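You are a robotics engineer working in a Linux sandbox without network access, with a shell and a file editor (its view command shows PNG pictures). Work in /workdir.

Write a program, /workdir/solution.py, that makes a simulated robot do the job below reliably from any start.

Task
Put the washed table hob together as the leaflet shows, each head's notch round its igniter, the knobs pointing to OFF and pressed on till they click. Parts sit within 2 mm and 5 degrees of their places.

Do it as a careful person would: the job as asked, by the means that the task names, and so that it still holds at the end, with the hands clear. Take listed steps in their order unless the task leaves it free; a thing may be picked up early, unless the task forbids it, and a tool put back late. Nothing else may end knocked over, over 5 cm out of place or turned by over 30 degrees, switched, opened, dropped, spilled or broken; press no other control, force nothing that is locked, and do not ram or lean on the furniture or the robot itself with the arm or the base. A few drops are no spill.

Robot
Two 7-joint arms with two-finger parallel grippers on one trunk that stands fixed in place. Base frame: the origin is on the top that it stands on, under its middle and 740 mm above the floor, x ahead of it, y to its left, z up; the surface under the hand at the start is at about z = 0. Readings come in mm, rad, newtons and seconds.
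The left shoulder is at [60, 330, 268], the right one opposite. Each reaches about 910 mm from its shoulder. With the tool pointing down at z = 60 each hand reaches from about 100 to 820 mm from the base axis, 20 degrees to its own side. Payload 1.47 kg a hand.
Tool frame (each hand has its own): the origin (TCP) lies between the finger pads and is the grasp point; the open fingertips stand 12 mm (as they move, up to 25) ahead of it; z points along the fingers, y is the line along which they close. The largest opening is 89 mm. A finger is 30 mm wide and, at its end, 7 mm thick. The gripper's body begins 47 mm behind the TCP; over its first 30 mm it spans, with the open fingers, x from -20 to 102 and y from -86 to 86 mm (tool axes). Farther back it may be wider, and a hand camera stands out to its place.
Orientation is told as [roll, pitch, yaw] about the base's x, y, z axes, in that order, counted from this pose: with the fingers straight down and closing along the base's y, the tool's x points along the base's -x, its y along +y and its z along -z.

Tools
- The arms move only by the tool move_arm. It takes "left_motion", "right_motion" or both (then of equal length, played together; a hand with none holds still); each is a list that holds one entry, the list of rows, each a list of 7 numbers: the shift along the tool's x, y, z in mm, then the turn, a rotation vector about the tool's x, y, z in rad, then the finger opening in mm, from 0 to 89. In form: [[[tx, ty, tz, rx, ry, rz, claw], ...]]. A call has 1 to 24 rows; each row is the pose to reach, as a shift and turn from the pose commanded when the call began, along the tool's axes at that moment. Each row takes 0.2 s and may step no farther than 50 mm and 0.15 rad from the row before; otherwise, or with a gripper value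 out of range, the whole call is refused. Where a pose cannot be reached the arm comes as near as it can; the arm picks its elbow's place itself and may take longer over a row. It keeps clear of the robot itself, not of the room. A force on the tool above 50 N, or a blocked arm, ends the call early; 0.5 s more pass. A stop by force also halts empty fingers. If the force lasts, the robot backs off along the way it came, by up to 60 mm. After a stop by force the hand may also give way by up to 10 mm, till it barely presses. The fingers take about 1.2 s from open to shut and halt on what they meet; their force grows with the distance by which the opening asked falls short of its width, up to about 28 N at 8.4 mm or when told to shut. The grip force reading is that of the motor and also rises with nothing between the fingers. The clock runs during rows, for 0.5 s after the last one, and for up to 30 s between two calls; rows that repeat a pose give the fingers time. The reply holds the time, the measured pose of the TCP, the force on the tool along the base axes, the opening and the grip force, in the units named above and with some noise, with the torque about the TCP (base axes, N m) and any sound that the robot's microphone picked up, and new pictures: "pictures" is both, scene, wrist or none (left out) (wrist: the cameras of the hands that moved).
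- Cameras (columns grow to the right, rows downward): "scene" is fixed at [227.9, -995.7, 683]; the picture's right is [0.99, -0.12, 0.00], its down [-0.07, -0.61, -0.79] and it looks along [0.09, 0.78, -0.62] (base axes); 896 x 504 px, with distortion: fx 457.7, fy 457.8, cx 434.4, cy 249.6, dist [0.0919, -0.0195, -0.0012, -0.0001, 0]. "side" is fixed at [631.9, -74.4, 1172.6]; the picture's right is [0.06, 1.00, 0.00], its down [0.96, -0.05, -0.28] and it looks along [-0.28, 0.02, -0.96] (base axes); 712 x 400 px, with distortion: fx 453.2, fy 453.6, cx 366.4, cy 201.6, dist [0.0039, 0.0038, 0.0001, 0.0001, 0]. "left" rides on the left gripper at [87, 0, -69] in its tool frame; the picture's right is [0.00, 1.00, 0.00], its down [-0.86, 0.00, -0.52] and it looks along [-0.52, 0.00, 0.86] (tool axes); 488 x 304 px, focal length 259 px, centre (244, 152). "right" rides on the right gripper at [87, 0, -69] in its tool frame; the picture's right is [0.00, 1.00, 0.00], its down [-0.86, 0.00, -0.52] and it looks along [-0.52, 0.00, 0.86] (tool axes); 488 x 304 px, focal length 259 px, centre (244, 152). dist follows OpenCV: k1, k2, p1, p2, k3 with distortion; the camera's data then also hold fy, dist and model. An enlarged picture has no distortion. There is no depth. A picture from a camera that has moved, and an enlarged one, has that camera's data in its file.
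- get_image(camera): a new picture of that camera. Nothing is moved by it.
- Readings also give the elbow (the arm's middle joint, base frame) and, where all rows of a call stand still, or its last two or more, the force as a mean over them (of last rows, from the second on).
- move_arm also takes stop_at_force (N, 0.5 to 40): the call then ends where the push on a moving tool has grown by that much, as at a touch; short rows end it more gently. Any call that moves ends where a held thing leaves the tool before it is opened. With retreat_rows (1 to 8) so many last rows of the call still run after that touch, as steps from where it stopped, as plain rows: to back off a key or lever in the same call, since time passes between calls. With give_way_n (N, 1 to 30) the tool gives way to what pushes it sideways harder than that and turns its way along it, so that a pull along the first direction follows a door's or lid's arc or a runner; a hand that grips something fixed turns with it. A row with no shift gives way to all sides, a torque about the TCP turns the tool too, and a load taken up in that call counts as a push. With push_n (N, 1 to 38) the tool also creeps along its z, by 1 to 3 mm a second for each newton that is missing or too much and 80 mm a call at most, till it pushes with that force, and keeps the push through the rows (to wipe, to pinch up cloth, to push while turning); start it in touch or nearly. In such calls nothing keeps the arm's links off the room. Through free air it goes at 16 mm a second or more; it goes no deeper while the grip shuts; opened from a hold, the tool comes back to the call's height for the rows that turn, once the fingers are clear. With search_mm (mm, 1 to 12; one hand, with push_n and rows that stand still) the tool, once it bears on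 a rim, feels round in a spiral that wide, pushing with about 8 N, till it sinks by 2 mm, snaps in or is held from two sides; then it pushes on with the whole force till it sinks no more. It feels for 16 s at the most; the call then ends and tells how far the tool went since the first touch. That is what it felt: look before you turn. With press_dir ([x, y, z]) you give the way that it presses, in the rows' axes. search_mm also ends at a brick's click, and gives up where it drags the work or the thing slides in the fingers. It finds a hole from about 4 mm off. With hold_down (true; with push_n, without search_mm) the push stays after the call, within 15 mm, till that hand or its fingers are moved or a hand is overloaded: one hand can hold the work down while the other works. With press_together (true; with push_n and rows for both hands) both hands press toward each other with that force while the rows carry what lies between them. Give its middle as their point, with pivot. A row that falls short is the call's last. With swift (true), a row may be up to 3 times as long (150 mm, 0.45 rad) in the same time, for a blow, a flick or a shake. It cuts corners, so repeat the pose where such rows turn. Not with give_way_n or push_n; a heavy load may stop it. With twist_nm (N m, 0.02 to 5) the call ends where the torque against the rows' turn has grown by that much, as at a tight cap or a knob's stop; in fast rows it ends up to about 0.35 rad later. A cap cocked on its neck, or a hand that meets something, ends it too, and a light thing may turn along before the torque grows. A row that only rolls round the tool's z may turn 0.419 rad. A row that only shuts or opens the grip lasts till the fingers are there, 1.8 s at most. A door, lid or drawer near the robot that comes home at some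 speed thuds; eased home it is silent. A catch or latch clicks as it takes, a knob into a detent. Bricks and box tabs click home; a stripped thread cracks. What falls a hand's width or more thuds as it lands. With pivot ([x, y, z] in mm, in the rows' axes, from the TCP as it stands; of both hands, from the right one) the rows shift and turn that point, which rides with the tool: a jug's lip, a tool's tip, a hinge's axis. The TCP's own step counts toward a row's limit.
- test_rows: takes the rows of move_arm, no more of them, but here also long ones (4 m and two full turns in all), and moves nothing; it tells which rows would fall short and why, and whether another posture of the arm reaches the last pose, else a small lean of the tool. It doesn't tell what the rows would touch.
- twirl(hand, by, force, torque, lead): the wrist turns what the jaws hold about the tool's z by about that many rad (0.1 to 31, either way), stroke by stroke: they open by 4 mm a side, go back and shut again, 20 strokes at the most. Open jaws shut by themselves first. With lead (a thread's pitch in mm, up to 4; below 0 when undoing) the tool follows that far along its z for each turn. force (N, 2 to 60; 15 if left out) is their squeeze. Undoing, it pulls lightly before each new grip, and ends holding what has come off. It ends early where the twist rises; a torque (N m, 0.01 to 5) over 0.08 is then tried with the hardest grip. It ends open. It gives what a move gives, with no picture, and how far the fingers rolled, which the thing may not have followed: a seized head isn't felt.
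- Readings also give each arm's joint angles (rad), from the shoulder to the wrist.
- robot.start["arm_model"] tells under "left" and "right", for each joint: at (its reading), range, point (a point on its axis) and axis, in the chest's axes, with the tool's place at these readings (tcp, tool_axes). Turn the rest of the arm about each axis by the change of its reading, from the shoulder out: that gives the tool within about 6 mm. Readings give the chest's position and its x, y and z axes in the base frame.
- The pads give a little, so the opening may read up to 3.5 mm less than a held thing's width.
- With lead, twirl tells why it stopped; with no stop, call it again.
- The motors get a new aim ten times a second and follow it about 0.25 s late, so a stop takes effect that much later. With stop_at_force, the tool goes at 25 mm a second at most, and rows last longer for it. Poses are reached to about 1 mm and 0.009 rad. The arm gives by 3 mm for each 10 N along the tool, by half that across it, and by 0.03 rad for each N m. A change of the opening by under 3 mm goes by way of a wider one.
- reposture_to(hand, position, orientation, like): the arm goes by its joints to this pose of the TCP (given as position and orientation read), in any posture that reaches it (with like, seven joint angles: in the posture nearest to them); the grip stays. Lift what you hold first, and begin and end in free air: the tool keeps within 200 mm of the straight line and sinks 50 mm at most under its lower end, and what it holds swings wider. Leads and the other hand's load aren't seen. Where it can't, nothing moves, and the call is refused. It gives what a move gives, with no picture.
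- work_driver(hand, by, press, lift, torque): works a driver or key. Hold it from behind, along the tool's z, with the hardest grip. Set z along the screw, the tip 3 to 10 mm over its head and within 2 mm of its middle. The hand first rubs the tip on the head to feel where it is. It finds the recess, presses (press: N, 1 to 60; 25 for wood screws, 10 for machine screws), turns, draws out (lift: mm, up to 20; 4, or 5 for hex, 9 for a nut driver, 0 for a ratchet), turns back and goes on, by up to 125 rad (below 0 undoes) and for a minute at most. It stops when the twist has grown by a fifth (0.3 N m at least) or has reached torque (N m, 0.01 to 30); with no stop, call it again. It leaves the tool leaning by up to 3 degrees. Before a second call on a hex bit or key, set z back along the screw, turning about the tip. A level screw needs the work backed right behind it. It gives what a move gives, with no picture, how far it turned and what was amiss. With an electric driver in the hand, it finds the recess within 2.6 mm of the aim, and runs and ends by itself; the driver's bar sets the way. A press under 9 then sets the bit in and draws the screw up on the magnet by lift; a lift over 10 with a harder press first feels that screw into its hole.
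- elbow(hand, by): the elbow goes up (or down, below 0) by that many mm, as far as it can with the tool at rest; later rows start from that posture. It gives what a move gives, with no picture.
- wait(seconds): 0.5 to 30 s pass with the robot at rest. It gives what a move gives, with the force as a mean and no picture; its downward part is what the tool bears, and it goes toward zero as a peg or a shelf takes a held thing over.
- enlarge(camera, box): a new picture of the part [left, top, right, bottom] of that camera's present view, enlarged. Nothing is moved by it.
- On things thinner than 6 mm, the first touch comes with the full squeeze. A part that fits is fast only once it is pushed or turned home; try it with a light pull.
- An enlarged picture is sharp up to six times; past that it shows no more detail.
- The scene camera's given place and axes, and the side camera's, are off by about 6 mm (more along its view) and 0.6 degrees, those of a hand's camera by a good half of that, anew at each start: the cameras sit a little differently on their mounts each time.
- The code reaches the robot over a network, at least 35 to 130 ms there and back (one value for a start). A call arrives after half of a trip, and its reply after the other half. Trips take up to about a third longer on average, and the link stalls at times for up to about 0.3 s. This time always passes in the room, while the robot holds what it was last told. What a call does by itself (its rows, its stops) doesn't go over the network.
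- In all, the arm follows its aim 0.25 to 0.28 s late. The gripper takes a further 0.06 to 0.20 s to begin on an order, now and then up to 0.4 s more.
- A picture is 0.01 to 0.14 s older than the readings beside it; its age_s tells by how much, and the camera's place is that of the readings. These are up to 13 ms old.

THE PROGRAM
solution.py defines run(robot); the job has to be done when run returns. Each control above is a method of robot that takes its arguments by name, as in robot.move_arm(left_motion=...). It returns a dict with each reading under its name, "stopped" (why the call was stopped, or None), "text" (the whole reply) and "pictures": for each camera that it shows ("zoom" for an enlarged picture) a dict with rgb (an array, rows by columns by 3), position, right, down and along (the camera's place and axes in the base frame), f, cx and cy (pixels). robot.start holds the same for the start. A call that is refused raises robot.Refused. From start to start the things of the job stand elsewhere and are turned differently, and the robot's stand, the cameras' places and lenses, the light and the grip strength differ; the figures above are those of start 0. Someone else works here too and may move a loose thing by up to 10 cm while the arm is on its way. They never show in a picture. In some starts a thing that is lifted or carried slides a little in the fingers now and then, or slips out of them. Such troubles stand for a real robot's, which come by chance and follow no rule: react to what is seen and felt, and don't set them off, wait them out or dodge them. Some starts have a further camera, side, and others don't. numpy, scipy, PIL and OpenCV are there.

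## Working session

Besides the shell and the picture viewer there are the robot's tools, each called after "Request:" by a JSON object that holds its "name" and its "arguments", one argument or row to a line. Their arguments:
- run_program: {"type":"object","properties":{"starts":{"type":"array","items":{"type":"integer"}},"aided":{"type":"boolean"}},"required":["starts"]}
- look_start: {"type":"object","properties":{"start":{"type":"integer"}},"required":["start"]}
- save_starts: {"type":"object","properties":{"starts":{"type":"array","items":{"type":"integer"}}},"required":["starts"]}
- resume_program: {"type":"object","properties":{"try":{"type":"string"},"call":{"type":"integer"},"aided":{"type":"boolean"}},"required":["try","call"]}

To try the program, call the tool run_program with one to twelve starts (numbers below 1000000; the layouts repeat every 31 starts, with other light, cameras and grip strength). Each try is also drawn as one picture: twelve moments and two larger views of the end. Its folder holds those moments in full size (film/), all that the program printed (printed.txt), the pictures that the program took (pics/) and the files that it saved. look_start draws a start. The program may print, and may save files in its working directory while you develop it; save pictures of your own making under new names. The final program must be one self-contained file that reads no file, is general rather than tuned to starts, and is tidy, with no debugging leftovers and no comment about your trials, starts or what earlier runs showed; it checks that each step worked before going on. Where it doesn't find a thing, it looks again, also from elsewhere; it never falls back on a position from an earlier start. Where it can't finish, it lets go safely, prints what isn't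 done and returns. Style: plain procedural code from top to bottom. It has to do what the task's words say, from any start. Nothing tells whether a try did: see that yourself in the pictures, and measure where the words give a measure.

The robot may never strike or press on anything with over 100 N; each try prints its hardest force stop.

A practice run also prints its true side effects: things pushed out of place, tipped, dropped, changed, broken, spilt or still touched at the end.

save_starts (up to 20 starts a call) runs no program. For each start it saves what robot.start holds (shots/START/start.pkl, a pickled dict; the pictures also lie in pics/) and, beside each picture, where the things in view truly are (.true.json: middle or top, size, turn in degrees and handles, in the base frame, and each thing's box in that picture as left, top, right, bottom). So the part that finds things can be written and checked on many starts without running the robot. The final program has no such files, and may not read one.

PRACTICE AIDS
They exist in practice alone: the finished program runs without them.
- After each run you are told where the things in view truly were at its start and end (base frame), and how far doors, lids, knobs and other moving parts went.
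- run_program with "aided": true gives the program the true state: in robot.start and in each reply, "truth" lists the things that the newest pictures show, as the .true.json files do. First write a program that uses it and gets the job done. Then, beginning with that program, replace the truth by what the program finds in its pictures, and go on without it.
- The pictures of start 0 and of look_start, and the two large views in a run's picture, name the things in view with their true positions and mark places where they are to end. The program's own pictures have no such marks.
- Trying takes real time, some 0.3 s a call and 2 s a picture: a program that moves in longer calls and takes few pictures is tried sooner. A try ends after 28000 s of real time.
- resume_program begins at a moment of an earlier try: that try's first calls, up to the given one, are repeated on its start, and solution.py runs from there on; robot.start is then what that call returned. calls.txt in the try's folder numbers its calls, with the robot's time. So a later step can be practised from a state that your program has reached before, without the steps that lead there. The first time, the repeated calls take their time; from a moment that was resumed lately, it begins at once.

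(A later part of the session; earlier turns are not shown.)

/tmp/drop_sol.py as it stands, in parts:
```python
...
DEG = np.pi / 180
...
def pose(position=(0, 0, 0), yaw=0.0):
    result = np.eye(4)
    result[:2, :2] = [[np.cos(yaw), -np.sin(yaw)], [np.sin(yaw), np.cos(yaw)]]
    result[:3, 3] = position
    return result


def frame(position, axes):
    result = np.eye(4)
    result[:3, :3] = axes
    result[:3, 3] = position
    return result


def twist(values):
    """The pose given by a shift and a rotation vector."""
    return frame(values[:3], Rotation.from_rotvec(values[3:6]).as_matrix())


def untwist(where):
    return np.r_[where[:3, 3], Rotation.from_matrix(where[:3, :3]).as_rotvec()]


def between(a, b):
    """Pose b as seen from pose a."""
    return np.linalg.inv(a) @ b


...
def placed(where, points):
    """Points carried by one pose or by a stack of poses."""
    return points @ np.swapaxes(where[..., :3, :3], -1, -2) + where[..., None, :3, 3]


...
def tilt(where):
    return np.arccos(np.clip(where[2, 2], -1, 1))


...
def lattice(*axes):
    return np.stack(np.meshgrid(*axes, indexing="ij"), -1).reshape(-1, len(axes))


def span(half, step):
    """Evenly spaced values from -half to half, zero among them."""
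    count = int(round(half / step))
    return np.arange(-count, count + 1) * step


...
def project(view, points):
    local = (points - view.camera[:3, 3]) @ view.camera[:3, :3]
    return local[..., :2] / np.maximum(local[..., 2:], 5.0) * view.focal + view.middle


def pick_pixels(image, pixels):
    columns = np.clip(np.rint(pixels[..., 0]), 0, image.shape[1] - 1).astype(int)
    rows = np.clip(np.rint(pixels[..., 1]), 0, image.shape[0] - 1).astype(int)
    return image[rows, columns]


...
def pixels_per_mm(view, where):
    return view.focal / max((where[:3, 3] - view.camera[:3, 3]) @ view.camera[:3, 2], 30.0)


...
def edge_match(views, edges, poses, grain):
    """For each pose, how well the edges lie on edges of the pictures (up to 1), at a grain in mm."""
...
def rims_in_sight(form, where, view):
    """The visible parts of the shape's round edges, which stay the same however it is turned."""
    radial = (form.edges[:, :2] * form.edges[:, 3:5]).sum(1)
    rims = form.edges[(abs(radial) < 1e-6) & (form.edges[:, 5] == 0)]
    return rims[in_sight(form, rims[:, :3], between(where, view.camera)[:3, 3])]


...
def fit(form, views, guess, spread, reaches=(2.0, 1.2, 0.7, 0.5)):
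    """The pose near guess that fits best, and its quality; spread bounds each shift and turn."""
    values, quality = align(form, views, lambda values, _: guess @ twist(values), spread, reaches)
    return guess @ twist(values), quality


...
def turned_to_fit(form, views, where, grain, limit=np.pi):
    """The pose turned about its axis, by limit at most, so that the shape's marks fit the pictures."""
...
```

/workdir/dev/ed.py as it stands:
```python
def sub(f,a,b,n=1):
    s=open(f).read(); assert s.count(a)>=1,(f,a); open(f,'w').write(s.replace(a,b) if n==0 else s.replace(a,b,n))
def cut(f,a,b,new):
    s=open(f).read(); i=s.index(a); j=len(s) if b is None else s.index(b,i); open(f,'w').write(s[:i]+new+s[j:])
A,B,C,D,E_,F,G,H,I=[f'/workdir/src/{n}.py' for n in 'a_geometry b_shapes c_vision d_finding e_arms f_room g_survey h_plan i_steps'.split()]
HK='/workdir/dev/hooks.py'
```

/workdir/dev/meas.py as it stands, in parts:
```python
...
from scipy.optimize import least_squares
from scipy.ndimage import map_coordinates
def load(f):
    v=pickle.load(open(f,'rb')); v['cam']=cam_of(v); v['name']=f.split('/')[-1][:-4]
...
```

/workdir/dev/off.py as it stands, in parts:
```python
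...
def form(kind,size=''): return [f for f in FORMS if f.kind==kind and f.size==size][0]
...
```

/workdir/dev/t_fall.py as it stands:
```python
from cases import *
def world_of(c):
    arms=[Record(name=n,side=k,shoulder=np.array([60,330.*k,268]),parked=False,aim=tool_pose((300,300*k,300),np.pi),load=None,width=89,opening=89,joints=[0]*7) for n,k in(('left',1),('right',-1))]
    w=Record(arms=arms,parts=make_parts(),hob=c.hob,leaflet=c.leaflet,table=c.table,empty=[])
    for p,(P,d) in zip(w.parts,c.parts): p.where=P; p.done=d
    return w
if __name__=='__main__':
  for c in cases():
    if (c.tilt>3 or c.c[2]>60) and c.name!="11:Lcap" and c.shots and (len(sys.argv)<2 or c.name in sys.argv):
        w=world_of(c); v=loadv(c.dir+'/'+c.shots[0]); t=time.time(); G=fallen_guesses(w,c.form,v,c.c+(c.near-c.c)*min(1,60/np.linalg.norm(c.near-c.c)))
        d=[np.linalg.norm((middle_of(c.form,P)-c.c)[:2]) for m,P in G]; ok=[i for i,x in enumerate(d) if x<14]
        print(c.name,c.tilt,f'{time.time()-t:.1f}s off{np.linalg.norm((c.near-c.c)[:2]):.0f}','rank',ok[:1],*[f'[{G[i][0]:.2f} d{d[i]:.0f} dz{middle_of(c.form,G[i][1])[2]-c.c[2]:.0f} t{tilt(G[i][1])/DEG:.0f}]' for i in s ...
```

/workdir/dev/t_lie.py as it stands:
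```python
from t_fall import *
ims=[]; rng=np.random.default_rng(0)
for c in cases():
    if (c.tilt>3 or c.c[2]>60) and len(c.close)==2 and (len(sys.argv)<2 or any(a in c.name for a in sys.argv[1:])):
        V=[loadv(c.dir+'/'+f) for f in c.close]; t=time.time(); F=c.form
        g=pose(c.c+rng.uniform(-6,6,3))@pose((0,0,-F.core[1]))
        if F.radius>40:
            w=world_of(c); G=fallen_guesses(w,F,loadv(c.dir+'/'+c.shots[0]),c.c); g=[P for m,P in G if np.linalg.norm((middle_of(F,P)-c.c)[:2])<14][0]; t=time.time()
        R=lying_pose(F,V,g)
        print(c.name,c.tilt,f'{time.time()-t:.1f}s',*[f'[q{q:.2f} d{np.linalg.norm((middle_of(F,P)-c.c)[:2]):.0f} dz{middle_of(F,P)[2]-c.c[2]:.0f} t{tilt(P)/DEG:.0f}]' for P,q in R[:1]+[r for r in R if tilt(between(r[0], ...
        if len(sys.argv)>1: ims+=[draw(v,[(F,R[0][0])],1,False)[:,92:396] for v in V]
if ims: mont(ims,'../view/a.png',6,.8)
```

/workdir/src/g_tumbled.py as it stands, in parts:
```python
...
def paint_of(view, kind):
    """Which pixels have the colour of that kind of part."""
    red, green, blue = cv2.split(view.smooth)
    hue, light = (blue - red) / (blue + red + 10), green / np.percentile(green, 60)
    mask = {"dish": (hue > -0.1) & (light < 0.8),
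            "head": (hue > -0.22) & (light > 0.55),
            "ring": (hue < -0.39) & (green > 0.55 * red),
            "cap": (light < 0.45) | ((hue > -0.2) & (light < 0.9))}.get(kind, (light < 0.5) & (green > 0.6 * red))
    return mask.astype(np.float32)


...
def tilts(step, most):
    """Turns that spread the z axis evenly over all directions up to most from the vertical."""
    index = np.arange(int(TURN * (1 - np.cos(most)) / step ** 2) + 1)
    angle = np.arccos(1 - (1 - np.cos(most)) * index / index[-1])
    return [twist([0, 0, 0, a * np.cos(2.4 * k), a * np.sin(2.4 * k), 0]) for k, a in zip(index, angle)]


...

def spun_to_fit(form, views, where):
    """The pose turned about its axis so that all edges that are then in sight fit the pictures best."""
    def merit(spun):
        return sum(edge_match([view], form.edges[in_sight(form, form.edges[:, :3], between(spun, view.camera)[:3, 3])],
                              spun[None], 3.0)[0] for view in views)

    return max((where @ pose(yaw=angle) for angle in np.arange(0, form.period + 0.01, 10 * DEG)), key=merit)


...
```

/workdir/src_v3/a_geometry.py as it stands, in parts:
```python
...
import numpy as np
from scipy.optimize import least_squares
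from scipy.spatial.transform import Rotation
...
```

View /workdir/view/a.png

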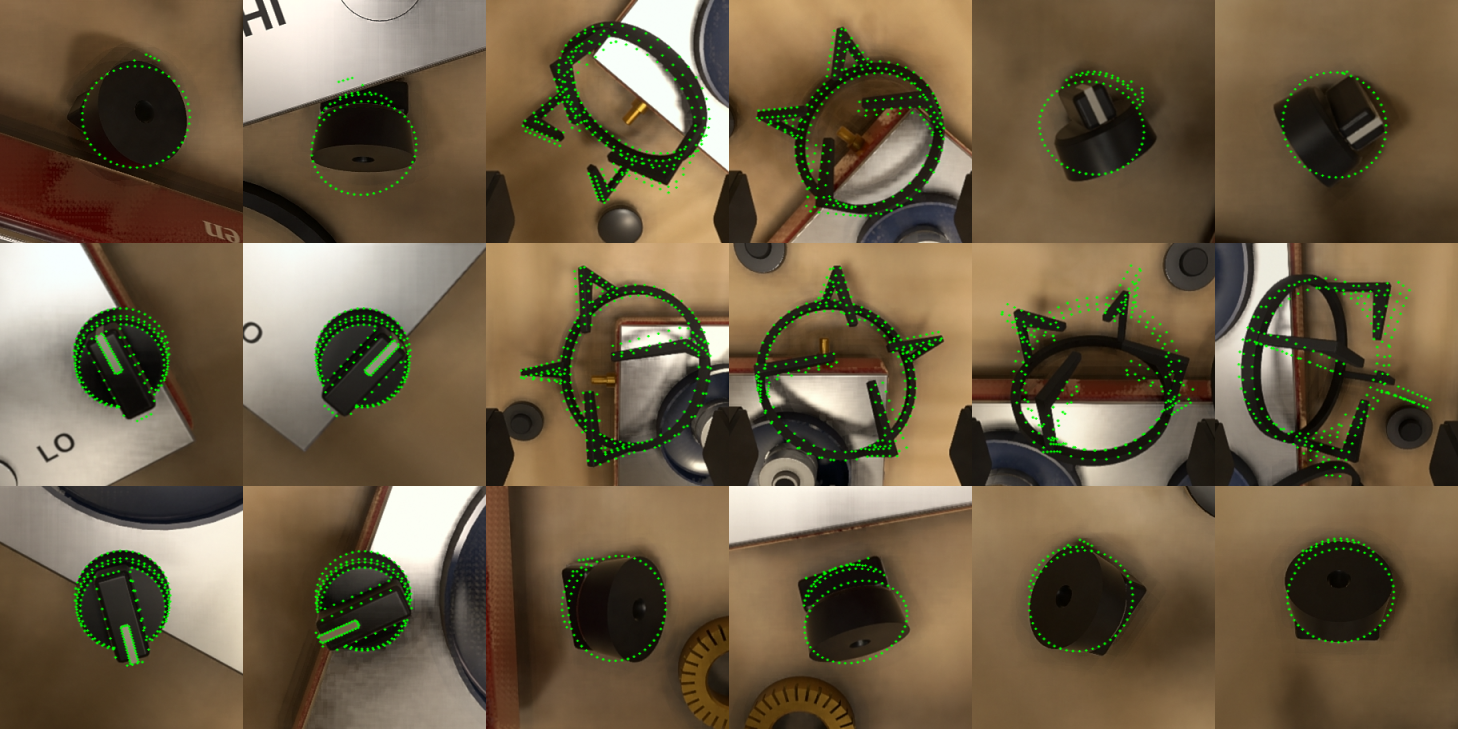

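```bash
cd /workdir; cat > /tmp/e.py <<'E'
exec(open('/workdir/dev/ed.py').read())
T='/workdir/src/g_tumbled.py'
sub(T,'''    hue, light = (blue - red) / (blue + red + 10), green / np.percentile(green, 60)
''','''    hue = (blue - red) / (blue + red + 10)
    wood = green[(abs(hue + 0.28) < 0.08) & (green > 0.65 * red) & (view.free > 0)]
    light = green / np.percentile(wood if wood.size > 0.15 * green.size else np.minimum(green, 150), 65)
''')
cut(T,'def spun_to_fit',None,'''def distinct(found, count, angle):
    """The best poses of a list of (merit, pose) that differ from each other by that angle."""
    kept = []
    for _, where in sorted(found, key=lambda pair: -pair[0]):
        if len(kept) < count and all(np.linalg.norm(untwist(between(other, where))[3:]) > angle for other in kept):
            kept.append(where)
    return kept


def trial_poses(form, guess, spins):
    """For each way that a part near guess may be turned, that turn and the places where it may then be."""
    large = form.radius > 40
    places = (guess @ pose((0, 0, form.core[1])))[:3, 3] + lattice(span(12, 3), span(12, 3), span(12, 3))
    for turn in tilts(6 * DEG, 80 * DEG) if large else tilts(13 * DEG, np.pi):
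        if not large or tilt(between(guess, turn)) < 25 * DEG:
            for angle in spins:
                spun = turn @ pose((0, 0, -form.core[1]), angle)
                above = places[places[:, 2] + placed(spun, form.edges[:, :3])[:, 2].min() > -3]
                if len(above):
                    yield spun, above


def fit_by_edges(form, views, guess):
    """Poses and qualities of the ways in which the shape's edges fit close pictures."""
    found, fits = [], []
    for turn, places in trial_poses(form, guess, [0]):
        poses = np.array([frame(turn[:3, 3] + place, turn[:3, :3]) for place in places])
        rims = [rims_in_sight(form, poses[0], view) for view in views]
        merit = sum(edge_match([view], some[::len(some) // 40 or 1], poses, 3.0) for view, some in zip(views, rims))
        found.append((merit.max(), poses[merit.argmax()]))
    for start in distinct(found, 8, 15 * DEG):
        where = fit(form, views, turned_to_fit(form, views, start, 2.0), (3, 3, 3, 0.12, 0.12, 0.1), (3.0, 2.0))[0]
        fits.append(fit(form, views, where, (2, 2, 2, 0.06, 0.06, 0.1), (1.5, 1.0, 0.7, 0.5)))
    return fits


def fit_by_outline(form, views, guess):
    """The same for a black part, whose inner edges do not show: all its points must fall on black."""
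    gaps, points, found, fits = [], form.edges[:, :3], [], []
    for view in views:
        scale = pixels_per_mm(view, guess)
        paint = cv2.morphologyEx(paint_of(view, form.kind), cv2.MORPH_CLOSE, np.ones((int(4 * scale),) * 2, np.uint8))
        gaps.append(cv2.distanceTransform((1 - paint).astype(np.uint8), cv2.DIST_L2, 5) / scale)

    def misses(values, start):
        pixels = [project(view, placed(start @ twist(values), points)) for view in views]
        return np.concatenate([map_coordinates(gap, at.T[::-1], order=1, mode="nearest") for gap, at in zip(gaps, pixels)])

    few = points[np.linspace(0, len(points) - 1, 60).astype(int)]
    for turn, places in trial_poses(form, guess, np.arange(0, min(form.period, np.pi), 5 / form.radius)):
        miss = 0
        for view, gap in zip(views, gaps):
            offsets = project(view, placed(turn, few) + places.mean(0)) - project(view, places.mean(0))
            miss += np.minimum(pick_pixels(gap, project(view, places)[:, None] + offsets), 5).mean(1)
        found.append((-miss.min(), pose(places[miss.argmin()]) @ turn))
    for start in distinct(found, 10, 10 * DEG):
        result = least_squares(misses, np.zeros(6), args=(start,), loss="cauchy", f_scale=1.5, max_nfev=25,
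                               x_scale=np.repeat([1, 1 / form.radius], 3))
        fits.append((start @ twist(result.x), np.mean(np.exp(-result.fun / 0.5))))
    return fits


def lying_pose(form, views, guess):
    fits = (fit_by_outline if form.kind in ("knob", "support") else fit_by_edges)(form, views, guess)
    return sorted(fits, key=lambda result: -result[1])


''')
sub(A,'from scipy.optimize','from scipy.ndimage import map_coordinates\nfrom scipy.optimize')
E
python3 /tmp/e.py; cd dev;  python3 t_lie.py knob support
```

```text
0:Ssupport 19 2.0s [q0.88 d0 dz-0 t19]
0:knob 125 5.7s [q0.90 d7 dz-4 t122] [q0.88 d4 dz4 t113] [q0.88 d4 dz4 t113]
11:Lsupport 31 2.6s [q0.84 d0 dz-1 t31] [q0.68 d17 dz-8 t15] [q0.67 d16 dz-6 t22]
11:Ssupport 45 2.5s [q0.88 d0 dz0 t45] [q0.69 d24 dz-2 t25]
14:knob 92 5.0s [q0.99 d1 dz-2 t102] [q0.95 d6 dz-10 t89]
14:knob 0 7.3s [q0.93 d4 dz-21 t93] [q0.90 d4 dz-24 t158] [q0.90 d3 dz-25 t163]
19:Lsupport 39 1.9s [q0.87 d0 dz-0 t39] [q0.81 d13 dz-5 t34] [q0.80 d17 dz-6 t44]
19:Ssupport 63 3.5s [q0.86 d1 dz1 t61] [q0.70 d19 dz-12 t56] [q0.70 d19 dz-12 t56]
19:knob 0 6.2s [q0.95 d7 dz-27 t154] [q0.93 d7 dz-25 t128] [q0.93 d7 dz-25 t128]
19:knob 125 2.9s [q0.92 d2 dz-4 t96] [q0.89 d7 dz0 t81] [q0.87 d3 dz-3 t83]
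2:knob 125 1.6s [q0.98 d7 dz6 t14] [q0.98 d1 dz-8 t134] [q0.97 d0 dz-5 t130]
9:knob 125 2.1s [q0.93 d3 dz-4 t89] [q0.93 d7 dz-13 t136] [q0.93 d4 dz-11 t85]
```

View /workdir/view/a.png

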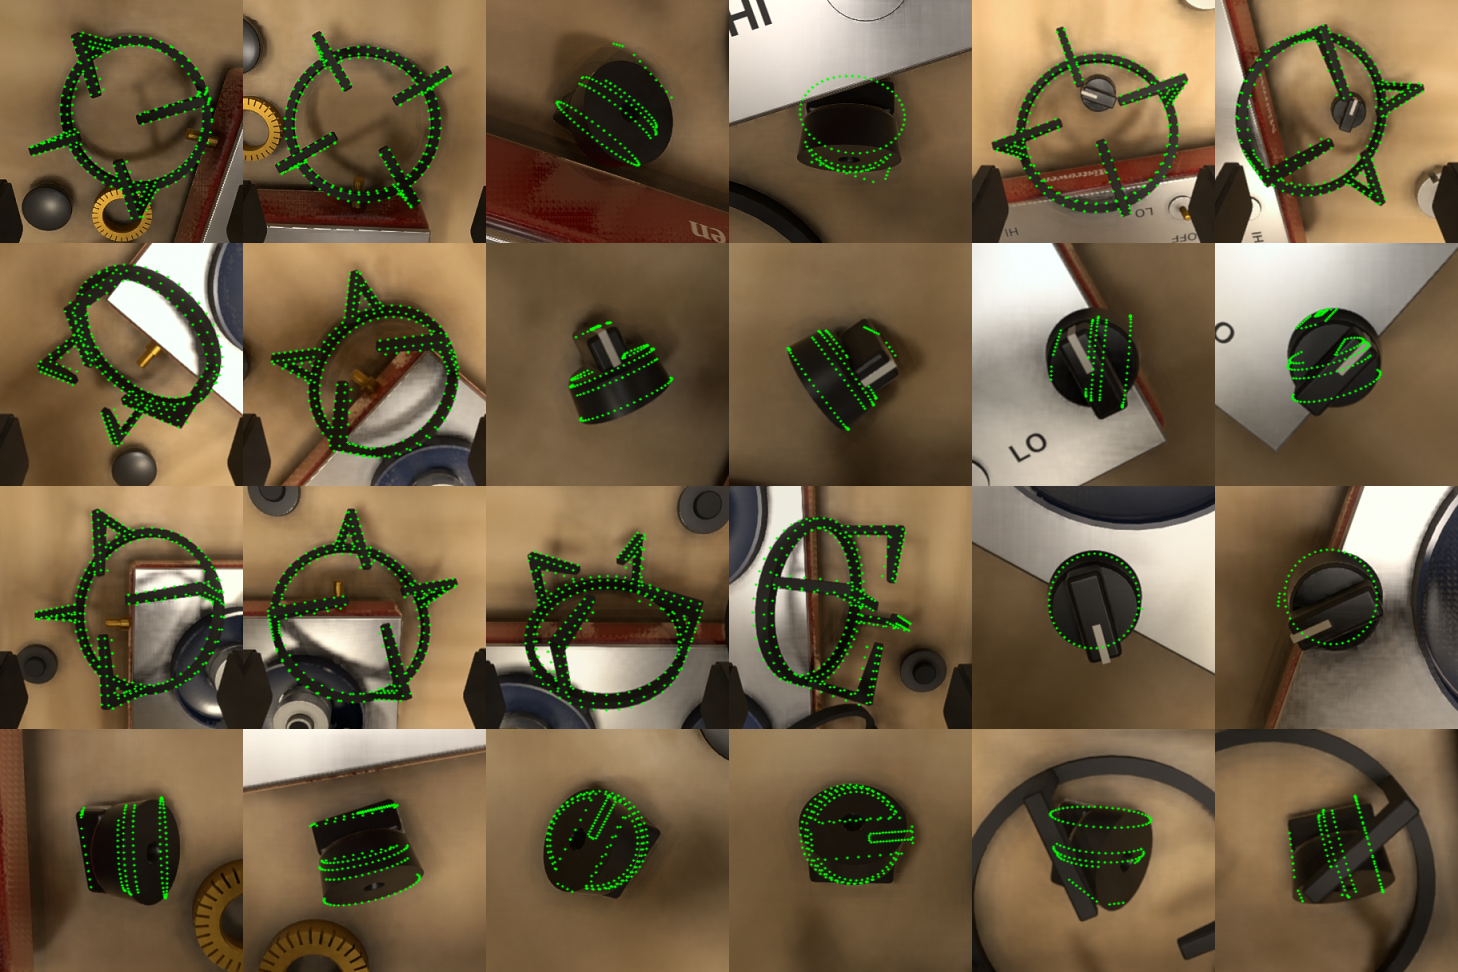

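```bash
cd /workdir; ls; wc -l src/*.py; cat dev/build.sh
```

```text
__pycache__
dev
pics
runs
shots
solution.py
src
src_v2
src_v3
start0
view
  107 src/a_geometry.py
  135 src/b_shapes.py
  195 src/c_vision.py
  115 src/d_finding.py
  113 src/e_arms.py
  236 src/f_room.py
  123 src/g_survey.py
  147 src/g_tumbled.py
  145 src/h_plan.py
  261 src/i_steps.py
 1577 total
#!/bin/bash
# usage: build.sh [final]
cd /workdir; cat src/[a-z]_*.py > solution.py
[ "$1" = final ] || cat dev/hooks.py >> solution.py
python3 -m py_compile solution.py && wc -l solution.py
```

```bash
cd /workdir; cat src/a_geometry.py src/b_shapes.py
```

```text
"""Assembles a two-burner table hob from its loose parts.

The hand cameras find the hob, the leaflet stand and the parts by fitting edge
models to pictures.  Each part is then picked up, measured in the fingers, set
down by touch and checked in its place.  Lengths are in mm, angles in rad, and
poses are 4 x 4 matrices in the base frame unless another frame is named.
"""
from types import SimpleNamespace as Record

import cv2
import numpy as np
from scipy.ndimage import map_coordinates
from scipy.optimize import least_squares
from scipy.spatial.transform import Rotation

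TURN = 2 * np.pi
DEG = np.pi / 180
DOWN = np.diag([-1.0, 1.0, -1.0])

# The hob's own frame: origin on the table under the middle of the top plate,
# y from the knobs toward the burners, which is also where OFF is printed.
PLATE_Z = 62.0
SEATS = {"large": (-85.0, 30.0), "small": (92.0, 30.0)}
SPINDLES = {"large": (-85.0, -87.0), "small": (92.0, -87.0)}

# The leaflet's steps in order: height and heading of each part on the hob.
STEPS = {
    "dish": (62.0, 0.0),
    "head": (63.0, -90 * DEG),
    "ring": (82.0, 0.0),
    "cap": (88.0, 0.0),
    "support": (62.0, 0.0),
    "knob": (65.0, 90 * DEG),
}


# ---------------------------------------------------------------- geometry

def pose(position=(0, 0, 0), yaw=0.0):
    result = np.eye(4)
    result[:2, :2] = [[np.cos(yaw), -np.sin(yaw)], [np.sin(yaw), np.cos(yaw)]]
    result[:3, 3] = position
    return result


def frame(position, axes):
    result = np.eye(4)
    result[:3, :3] = axes
    result[:3, 3] = position
    return result


def twist(values):
    """The pose given by a shift and a rotation vector."""
    return frame(values[:3], Rotation.from_rotvec(values[3:6]).as_matrix())


def untwist(where):
    return np.r_[where[:3, 3], Rotation.from_matrix(where[:3, :3]).as_rotvec()]


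def between(a, b):
    """Pose b as seen from pose a."""
    return np.linalg.inv(a) @ b


def tool_pose(position, yaw=0.0, lean=0.0):
    """Fingers down, leaning about the line along which they close."""
    return frame(position, Rotation.from_euler("yz", [lean, yaw]).as_matrix() @ DOWN)


def raised(where, height):
    return pose((0, 0, height)) @ where


def placed(where, points):
    """Points carried by one pose or by a stack of poses."""
    return points @ np.swapaxes(where[..., :3, :3], -1, -2) + where[..., None, :3, 3]


def heading(where):
    return np.arctan2(-where[..., 0, 1], where[..., 1, 1])


def tilt(where):
    return np.arccos(np.clip(where[2, 2], -1, 1))


def wrapped(angle, period=TURN):
    return (angle + period / 2) % period - period / 2


def apart(a, b):
    """Distance between two poses, seen from above."""
    return np.hypot(*(a[:2, 3] - b[:2, 3]))


def lattice(*axes):
    return np.stack(np.meshgrid(*axes, indexing="ij"), -1).reshape(-1, len(axes))


def span(half, step):
    """Evenly spaced values from -half to half, zero among them."""
    count = int(round(half / step))
    return np.arange(-count, count + 1) * step


# ------------------------------------------------------------------ shapes
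# An edge is a row of points with their directions (n x 6).  A shape has top
# edges, which show from anywhere above, low edges, which its own tubes and
# blocks may hide, and marks, the edges that tell how it is turned.

def hoop(radius, z, centre=(0, 0), count=48, gap=0.0):
    angle = gap + (np.arange(count) + 0.5) / count * (TURN - 2 * gap)
    cos, sin, zero = np.cos(angle), np.sin(angle), np.zeros(count)
    return np.c_[centre[0] + radius * cos, centre[1] + radius * sin, zero + z, -sin, cos, zero]


def rods(corners, count=8):
    """Straight edges from each corner to the next."""
    corners = np.array(corners, float)
    share = (np.arange(count)[:, None] + 0.5) / count
    return np.vstack([np.c_[a + (b - a) * share, np.tile((b - a) / np.linalg.norm(b - a), (count, 1))]
                      for a, b in zip(corners, corners[1:])])


def moved_edges(where, edges):
    return np.c_[placed(where, edges[:, :3]), edges[:, 3:] @ where[:3, :3].T]


def tube(inner, outer, bottom, top, centre=(0, 0)):
    return (*centre, inner, outer, bottom, top)


def shape(kind, size, radius, height, core, circles, low, tubes, marks=(), blocks=(), period=0.0, gap=0.0):
    """core and circles: (radius, z) of a circle within the material and of the round top edges.

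    period is the turn after which the shape looks the same, 0 if it always does."""
    marks = np.vstack(marks) if len(marks) else np.zeros((0, 6))
    top = np.vstack([hoop(r, z, gap=gap if r == radius else 0.0) for r, z in circles])
    return Record(kind=kind, size=size, radius=radius, height=height, core=core, circles=circles, top=top, marks=marks,
                  edges=np.vstack([top, marks, *low]), tubes=tubes, blocks=blocks, period=period)


def dish_shape(size):
    radius, hole = (61.0, 29.1) if size == "large" else (52.0, 23.5)
    return shape("dish", size, radius, 15.0, (radius - 16, 1.0), [(radius, 14.9), (hole, 2.3)],
                 [hoop(radius - 2, 14.9), hoop(radius, 0)],
                 [tube(radius - 2, radius, 0, 14.9), tube(hole, radius, 0, 2.3)])


def head_shape(size):
    """The notch lies on the x axis."""
    radius, boss, bore, root = (27.5, 16.45, 13.2, 19.2) if size == "large" else (22.0, 10.95, 7.7, 13.7)
    lip, gap = np.sqrt(radius ** 2 - 3.5 ** 2), np.arcsin(3.5 / radius)
    notch = rods([(lip, -3.5, 19), (root, -3.5, 19), (root, 3.5, 19), (lip, 3.5, 19)])
    jambs = [rods([(lip, side, 19), (lip, side, 8.5)]) for side in (-3.5, 3.5)]
    return shape("head", size, radius, 24.0, (radius - 5, 13.7), [(radius, 19.0), (bore, 24.0)],
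                 [hoop(radius, 8.5, gap=gap), hoop(boss, 19), hoop(boss - 1.35, 24), hoop(10.6, 1), *jambs],
                 [tube(-1, radius - 0.3, 8.5, 19), tube(-1, boss - 0.3, 18, 23.3), tube(-1, 10.5, 0.5, 9)],
                 [notch], period=TURN, gap=gap)


def ring_shape(size):
    radius, hole = (27.0, 17.1) if size == "large" else (21.45, 11.65)
    return shape("ring", size, radius, 12.0, (radius - 5, 6.0), [(radius, 12.0), (hole + 1, 12.0)],
                 [hoop(radius, 0), hoop(hole, 1), hoop(hole + 1, 0)], [tube(hole, radius, 1, 11), tube(hole + 1, radius, 0, 12)])


def cap_shape(size):
    radius = 27.85 if size == "large" else 22.35
    return shape("cap", size, radius, 15.0, (radius - 6, 9.6), [(radius, 13.2)],
                 [hoop(radius, 6), hoop(radius - 11.4, 6), hoop(radius - 12.7, 0)],
                 [tube(-1, radius, 6, 13.2), tube(-1, 0.6 * radius, 6, 15), tube(-1, radius - 12.7, 0, 7)])


def support_shape(size):
    """The four arms lie on the diagonals."""
    radius, inner = (68.0, 62.2) if size == "large" else (59.0, 53.3)
    leg = inner + 1
    crest = rods([(radius, -2.8, 55.5), (20, -2.8, 55.5)]), rods([(radius, 2.8, 55.5), (20, 2.8, 55.5)])
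    flank = [rods(corners, 5) for side in (-2.8, 2.8) for corners in (
        [(20, side, 48), (leg, side, 48), (leg, side, 8.5)], [(radius, side, 8.5), (radius, side, 55.5)])]
    arms = [pose(yaw=(k + 0.5) * TURN / 4) for k in range(4)]
    blocks = [(arm, start, (radius, 2.8, 55.5)) for arm in arms for start in ((20, -2.8, 48), (leg, -2.8, 0))]
    low = [hoop(radius, 0), hoop(inner, 0)] + [moved_edges(arm, edge) for arm in arms for edge in flank]
    return shape("support", size, radius, 55.5, (radius - 3, 4.2), [(radius, 8.5), (inner, 8.5)], low,
                 [tube(inner, radius, 0, 8.5)], [moved_edges(arm, edge) for arm in arms for edge in crest], blocks, TURN / 4)


def knob_shape():
    """The white pointer lies on the x axis."""
    pointer = [rods([(2, side, 28), (15.9, side, 28)], 14) for side in (-1.35, 1.35)]
    pointer.append(rods([(2, -1, 28), (2, 1, 28)], 3))
    fin = [rods([(-14, side, z), (14, side, z)]) for side in (-5.7, 5.7) for z in (14.4, 27.4)]
    fin += [rods([(end, -3.5, 27.4), (end, 3.5, 27.4)], 4) for end in (-16.1, 16.1)]
    return shape("knob", "", 18.0, 28.0, (13.0, 6.0), [(16.9, 9.0)],
                 [hoop(18, 0), hoop(16.4, 12.3), hoop(15, 14.4), *fin],
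                 [tube(-1, 17.2, 0, 9.5), tube(-1, 16.4, 0, 12.3), tube(-1, 15, 0, 14.4)], pointer,
                 [(pose(), (-16.1, -5.4, 0), (16.1, 5.4, 27.4))], TURN)


def seat_shape(size):
    """The raised seat of a burner, standing on the hob's plate."""
    radius = 28.0 if size == "large" else 22.5
    igniter = hoop(1.5, 17.9, (0, 4.42 - radius), 10)
    return shape("seat", size, radius, 18.0, (radius - 7, 5.0), [(radius - 2, 10.0), (12.5, 10.0)],
                 [hoop(radius, 7.85), hoop(radius, 0), igniter], [tube(11, radius, 0, 7.85), tube(12.5, radius - 2, 0, 10)])


def hob_shape():
    corners = [(x, y, PLATE_Z) for x, y in ((-172, -111.75), (172, -111.75), (172, 111.75), (-172, 111.75))]
    top, low, tubes = [rods(corners + corners[:1], 30)], [], []
    for size in SEATS:
        seat, where = seat_shape(size), pose((*SEATS[size], PLATE_Z))
        top += [moved_edges(where, seat.top), hoop(10.85, 64.5, SPINDLES[size], 30)]
        low += [moved_edges(where, seat.edges[len(seat.top):]), hoop(2.3, 77, SPINDLES[size], 12)]
        tubes += [tube(*t[2:4], t[4] + PLATE_Z, t[5] + PLATE_Z, SEATS[size]) for t in seat.tubes]
        tubes += [tube(-1, 2.9, 64, 76.5, SPINDLES[size]), tube(-1, 1.5, 70, 79.5, where[:2, 3] + (0, 4.42 - seat.radius))]
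    return Record(top=np.vstack(top), edges=np.vstack(top + low), tubes=tubes, blocks=())


def leaflet_shape():
    """The printed face of the leaflet stand, which leans back along its x axis."""
    corners = [(-96, -210, 2), (-96, 210, 2), (96, 210, 265), (96, -210, 265)]
    edges = rods(corners + corners[:1], 24)
    return Record(top=edges, edges=edges, tubes=(), blocks=())


def tip_reach(opening):
    """How far the fingertips stand ahead of the tool's origin."""
    return np.sqrt(54.67 ** 2 - (opening / 2 - 9.5) ** 2) - 30


def finger_points(opening):
    """Corner points of one finger and its knuckle, in the tool frame."""
    tip, face = tip_reach(opening), opening / 2
    levels = ((0, 12.5, 6.5), (3, 15, 6.5), (9, 15, 11), (22, 16, 13), (36, 17, 16), (46, 19, 30), (60, 19, 34))
    return np.array([(x, y, tip - back) for back, half, thick in levels
                     for x in (-half, 0, half) for y in (face, face + thick)])
```

```bash
cd /workdir; cat src/c_vision.py
```

```text
# ------------------------------------------------------------------ vision

def make_view(shot):
    """A shot made ready for use: its camera placed, the colour cast removed, the fingers masked."""
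    picture, arm = shot.picture, shot.arm
    view = Record(arm=arm, camera=shot.tool @ arm.mount, colour=(picture["rgb"] * arm.tint).astype(np.float32),
                  focal=picture["f"], middle=np.array([picture["cx"], picture["cy"]]) - 0.5, fields={})
    view.smooth = cv2.GaussianBlur(view.colour, (0, 0), 0.7)
    view.free = np.ones(view.colour.shape[:2], np.uint8)
    for side in (-1, 1):
        levels = project(view, placed(shot.tool, finger_points(shot.width) * (1, side, 1))).reshape(-1, 6, 2)
        for pair in zip(levels, levels[1:]):
            cv2.fillConvexPoly(view.free, cv2.convexHull(np.vstack(pair).astype(np.int32)), 0)
    rim = 7 if arm.calibrated else 37
    view.free = cv2.erode(view.free, np.ones((rim, rim), np.uint8))
    view.free[:3] = view.free[-3:] = view.free[:, :3] = view.free[:, -3:] = 0
    return view


def wood_tint(views):
    """Channel gains that give the table top, which fills most of the work area, its usual colour."""
    spots = lattice(np.arange(0, 560, 10), span(400, 10), [0])
    rgb = np.vstack([free_pixels(view, spots) for view in views]) + 1
    wood = rgb[(rgb[:, 0] > 1.3 * rgb[:, 2]) & (rgb[:, 1] > np.percentile(rgb[:, 1], 20))]
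    return np.array([1.24, 1.0, 0.69]) / np.median(wood / wood[:, 1:2], axis=0) if len(wood) > 50 else np.ones(3)


def project(view, points):
    local = (points - view.camera[:3, 3]) @ view.camera[:3, :3]
    return local[..., :2] / np.maximum(local[..., 2:], 5.0) * view.focal + view.middle


def pick_pixels(image, pixels):
    columns = np.clip(np.rint(pixels[..., 0]), 0, image.shape[1] - 1).astype(int)
    rows = np.clip(np.rint(pixels[..., 1]), 0, image.shape[0] - 1).astype(int)
    return image[rows, columns]


def free_pixels(view, points):
    """The colours at those of the points that the picture shows."""
    pixels = project(view, points)
    return pick_pixels(view.smooth, pixels)[pick_pixels(view.free, pixels) > 0]


def pixels_per_mm(view, where):
    return view.focal / max((where[:3, 3] - view.camera[:3, 3]) @ view.camera[:3, 2], 30.0)


def edge_field(colour, blur):
    """Edge directions as complex numbers of doubled angle, near 1 in size at any clear edge."""
    level = cv2.GaussianBlur(np.log(colour + 20), (0, 0), blur)
    slope = cv2.Sobel(level, -1, 1, 0, scale=1 / 8) + 1j * cv2.Sobel(level, -1, 0, 1, scale=1 / 8)
    return ((slope ** 2).sum(2) / ((abs(slope) ** 2).sum(2) + (0.035 / blur) ** 2)).astype(np.complex64)


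def edge_match(views, edges, poses, grain):
    """For each pose, how well the edges lie on edges of the pictures (up to 1), at a grain in mm."""
    total, count = np.zeros(len(poses)), np.zeros(len(poses))
    for view in views:
        blur = round(max(0.7, 0.5 * grain * pixels_per_mm(view, poses[len(poses) // 2])), 1)
        if blur not in view.fields:
            view.fields[blur] = edge_field(view.colour, blur)
        for start in range(0, len(poses), 2000):
            some = slice(start, start + 2000)
            pixels = project(view, placed(poses[some], edges[:, :3]))
            along = (project(view, placed(poses[some], edges[:, :3] + edges[:, 3:])) - pixels) @ (1, 1j)
            seen = pick_pixels(view.free, pixels)
            match = -(pick_pixels(view.fields[blur], pixels) * np.conj(along) ** 2).real / (abs(along) ** 2 + 1e-9)
            total[some] += (match * seen).sum(1)
            count[some] += seen.sum(1)
    return total / np.maximum(count, 0.6 * len(edges))


def in_sight(form, points, eye):
    """Which points the shape's own body leaves in sight of an eye; all in the shape's frame."""
    rays = (eye - points) / np.linalg.norm(eye - points, axis=1)[:, None]
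    steps = points[:, None] + rays[:, None] * np.r_[0.6, 1:70][None, :, None]
    hidden = np.zeros(steps.shape[:2], bool)
    for x, y, inner, outer, bottom, top in form.tubes:
        radius, z = np.hypot(steps[..., 0] - x, steps[..., 1] - y), steps[..., 2]
        hidden |= (radius > inner + 0.1) & (radius < outer - 0.1) & (z > bottom + 0.1) & (z < top - 0.1)
    for where, low, high in form.blocks:
        local = placed(np.linalg.inv(where), steps)
        hidden |= ((local > np.add(low, 0.1)) & (local < np.add(high, -0.1))).all(2)
    return ~hidden.any(1)


def rims_in_sight(form, where, view):
    """The visible parts of the shape's round edges, which stay the same however it is turned."""
    radial = (form.edges[:, :2] * form.edges[:, 3:5]).sum(1)
    rims = form.edges[(abs(radial) < 1e-6) & (form.edges[:, 5] == 0)]
    return rims[in_sight(form, rims[:, :3], between(where, view.camera)[:3, 3])]


def trace_edges(view, form, where, reach):
    """Looks across each visible edge point for a step in colour, at most reach mm away."""
    edges = form.edges[in_sight(form, form.edges[:, :3], between(where, view.camera)[:3, 3])]
    pixels = project(view, placed(where, edges[:, :3]))
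    seen = pick_pixels(view.free, pixels) > 0
    edges, pixels = edges[seen], pixels[seen]
    if not len(edges):
        return None
    along = project(view, placed(where, edges[:, :3] + 0.1 * edges[:, 3:])) - pixels
    along /= np.linalg.norm(along, axis=1)[:, None] + 1e-9
    across = along[:, ::-1] * (-1, 1)
    scale = pixels_per_mm(view, where @ pose(edges[:, :3].mean(0)))
    width = max(reach * scale, 1.5)
    offsets = span(width + 1, 0.25)
    lines = (pixels[:, None] + across[:, None] * offsets[:, None]).astype(np.float32)
    profile = sum(cv2.remap(view.smooth, lines + np.float32(k * along[:, None]), None, cv2.INTER_CUBIC)
                  for k in (-1, 0, 1)) / 3
    level = np.log(np.maximum(profile, 0) + 20)
    step, offsets = np.linalg.norm(level[:, 4:] - level[:, :-4], axis=2), offsets[2:-2]
    peak = np.zeros(step.shape, bool)
    peak[:, 1:-1] = (step[:, 1:-1] >= step[:, 2:]) & (step[:, 1:-1] > step[:, :-2]) & (step[:, 1:-1] > 0.035)
    merit = np.sqrt(step) * peak * np.exp(-0.85 * (offsets / width) ** 2)
    found = merit.max(1) > 0
    slope = np.linalg.norm(profile[:, 4:] - profile[:, :-4], axis=2)
    steepest = (slope * (abs(offsets - offsets[merit.argmax(1), None]) <= 1.0)).argmax(1)
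    targets = pixels + across * offsets[steepest, None]
    return Record(points=edges[found, :3], targets=targets[found], across=across[found], scale=scale, total=len(edges))


def align(form, views, pose_for, spread, reaches):
    """Finds the values, each within about its spread of 0, for which pose_for(values, view) fits all views.

    Gives the values and the share of the visible edge points that then lie on an edge."""
    spread = np.array(spread, float)
    scaled = np.zeros(len(spread))
    for reach in reaches:
        traces = [(view, trace_edges(view, form, pose_for(scaled * spread, view), reach)) for view in views]
        traces = [(view, trace) for view, trace in traces if trace]
        if not traces:
            return scaled * spread, 0.0

        def misses(values):
            return np.concatenate([
                ((project(view, placed(pose_for(values * spread, view), t.points)) - t.targets) * t.across).sum(1)
                / np.hypot(1, 0.15 * t.scale) for view, t in traces])

        softness = max(0.5, reach / 2)

        def costs(values):
            miss = misses(values)
            return np.r_[np.sign(miss) * softness * np.sqrt(np.log1p((miss / softness) ** 2)), values]

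        scaled = least_squares(costs, scaled, max_nfev=8).x
    return scaled * spread, (abs(misses(scaled)) < 0.8).sum() / max(sum(t.total for _, t in traces), 45)


def fit(form, views, guess, spread, reaches=(2.0, 1.2, 0.7, 0.5)):
    """The pose near guess that fits best, and its quality; spread bounds each shift and turn."""
    values, quality = align(form, views, lambda values, _: guess @ twist(values), spread, reaches)
    return guess @ twist(values), quality


def colours(view, where, points):
    """Brightness and blueness (below 0 for warm colours) of the picture at a shape's points."""
    rgb = free_pixels(view, placed(where, points[:, :3]))
    if len(rgb) < 0.3 * len(points):
        return np.full(1, np.nan), np.full(1, np.nan)
    return rgb.mean(1), (rgb[:, 2] - rgb[:, 0]) / (rgb[:, 2] + rgb[:, 0] + 10)


def round_things(view, forms, floor):
    """Places on the level floor where the picture shows the circles of each shape: (match, shape, pose)."""
    grain, eye = 2.0, view.camera[:3, 3]
    reach = 1.2 * (eye[2] - floor) + 100
    corner = np.maximum(eye[:2] - reach, (-150, -950))
    columns, rows = ((np.minimum(eye[:2] + reach, (880, 950)) - corner) / grain).astype(int)
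    ground = corner + lattice(np.arange(rows), np.arange(columns))[:, ::-1] * grain
    sharp = cv2.GaussianBlur(view.colour, (0, 0), max(0.1, 0.3 * grain * view.focal / (eye[2] - floor)))
    planes, found = {}, []
    for form in forms:
        total, count = 0, 0
        for radius, z in form.circles:
            if z not in planes:
                pixels = project(view, np.c_[ground, np.full(len(ground), floor + z)])
                pixels = pixels.reshape(rows, columns, 2).astype(np.float32)
                free = cv2.remap(view.free, pixels, None, cv2.INTER_NEAREST).astype(np.float32)
                planes[z] = edge_field(cv2.remap(sharp, pixels, None, cv2.INTER_LINEAR), 0.7) * free, free
            field, free = planes[z]
            spot = span(radius + 2 * grain, grain)
            spot = spot[None] + 1j * spot[:, None]
            band = np.maximum(0, 1 - abs(abs(spot) - radius) / grain)
            kernel = band / band.sum() * spot ** 2 / (abs(spot) ** 2 + 1e-9)
            total += cv2.filter2D(field.real.copy(), -1, kernel.real) + cv2.filter2D(field.imag.copy(), -1, kernel.imag)
            count += cv2.filter2D(free, -1, band / band.sum())
        match = total / np.maximum(count, 0.8 * len(form.circles))
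        peaks = np.flatnonzero((match > 0.4) & (match == cv2.dilate(match, np.ones((15, 15), np.uint8))))
        for index in peaks[np.argsort(-match.flat[peaks])][:8]:
            found.append((float(match.flat[index]), form, pose((*ground[index], floor))))
    return found
```

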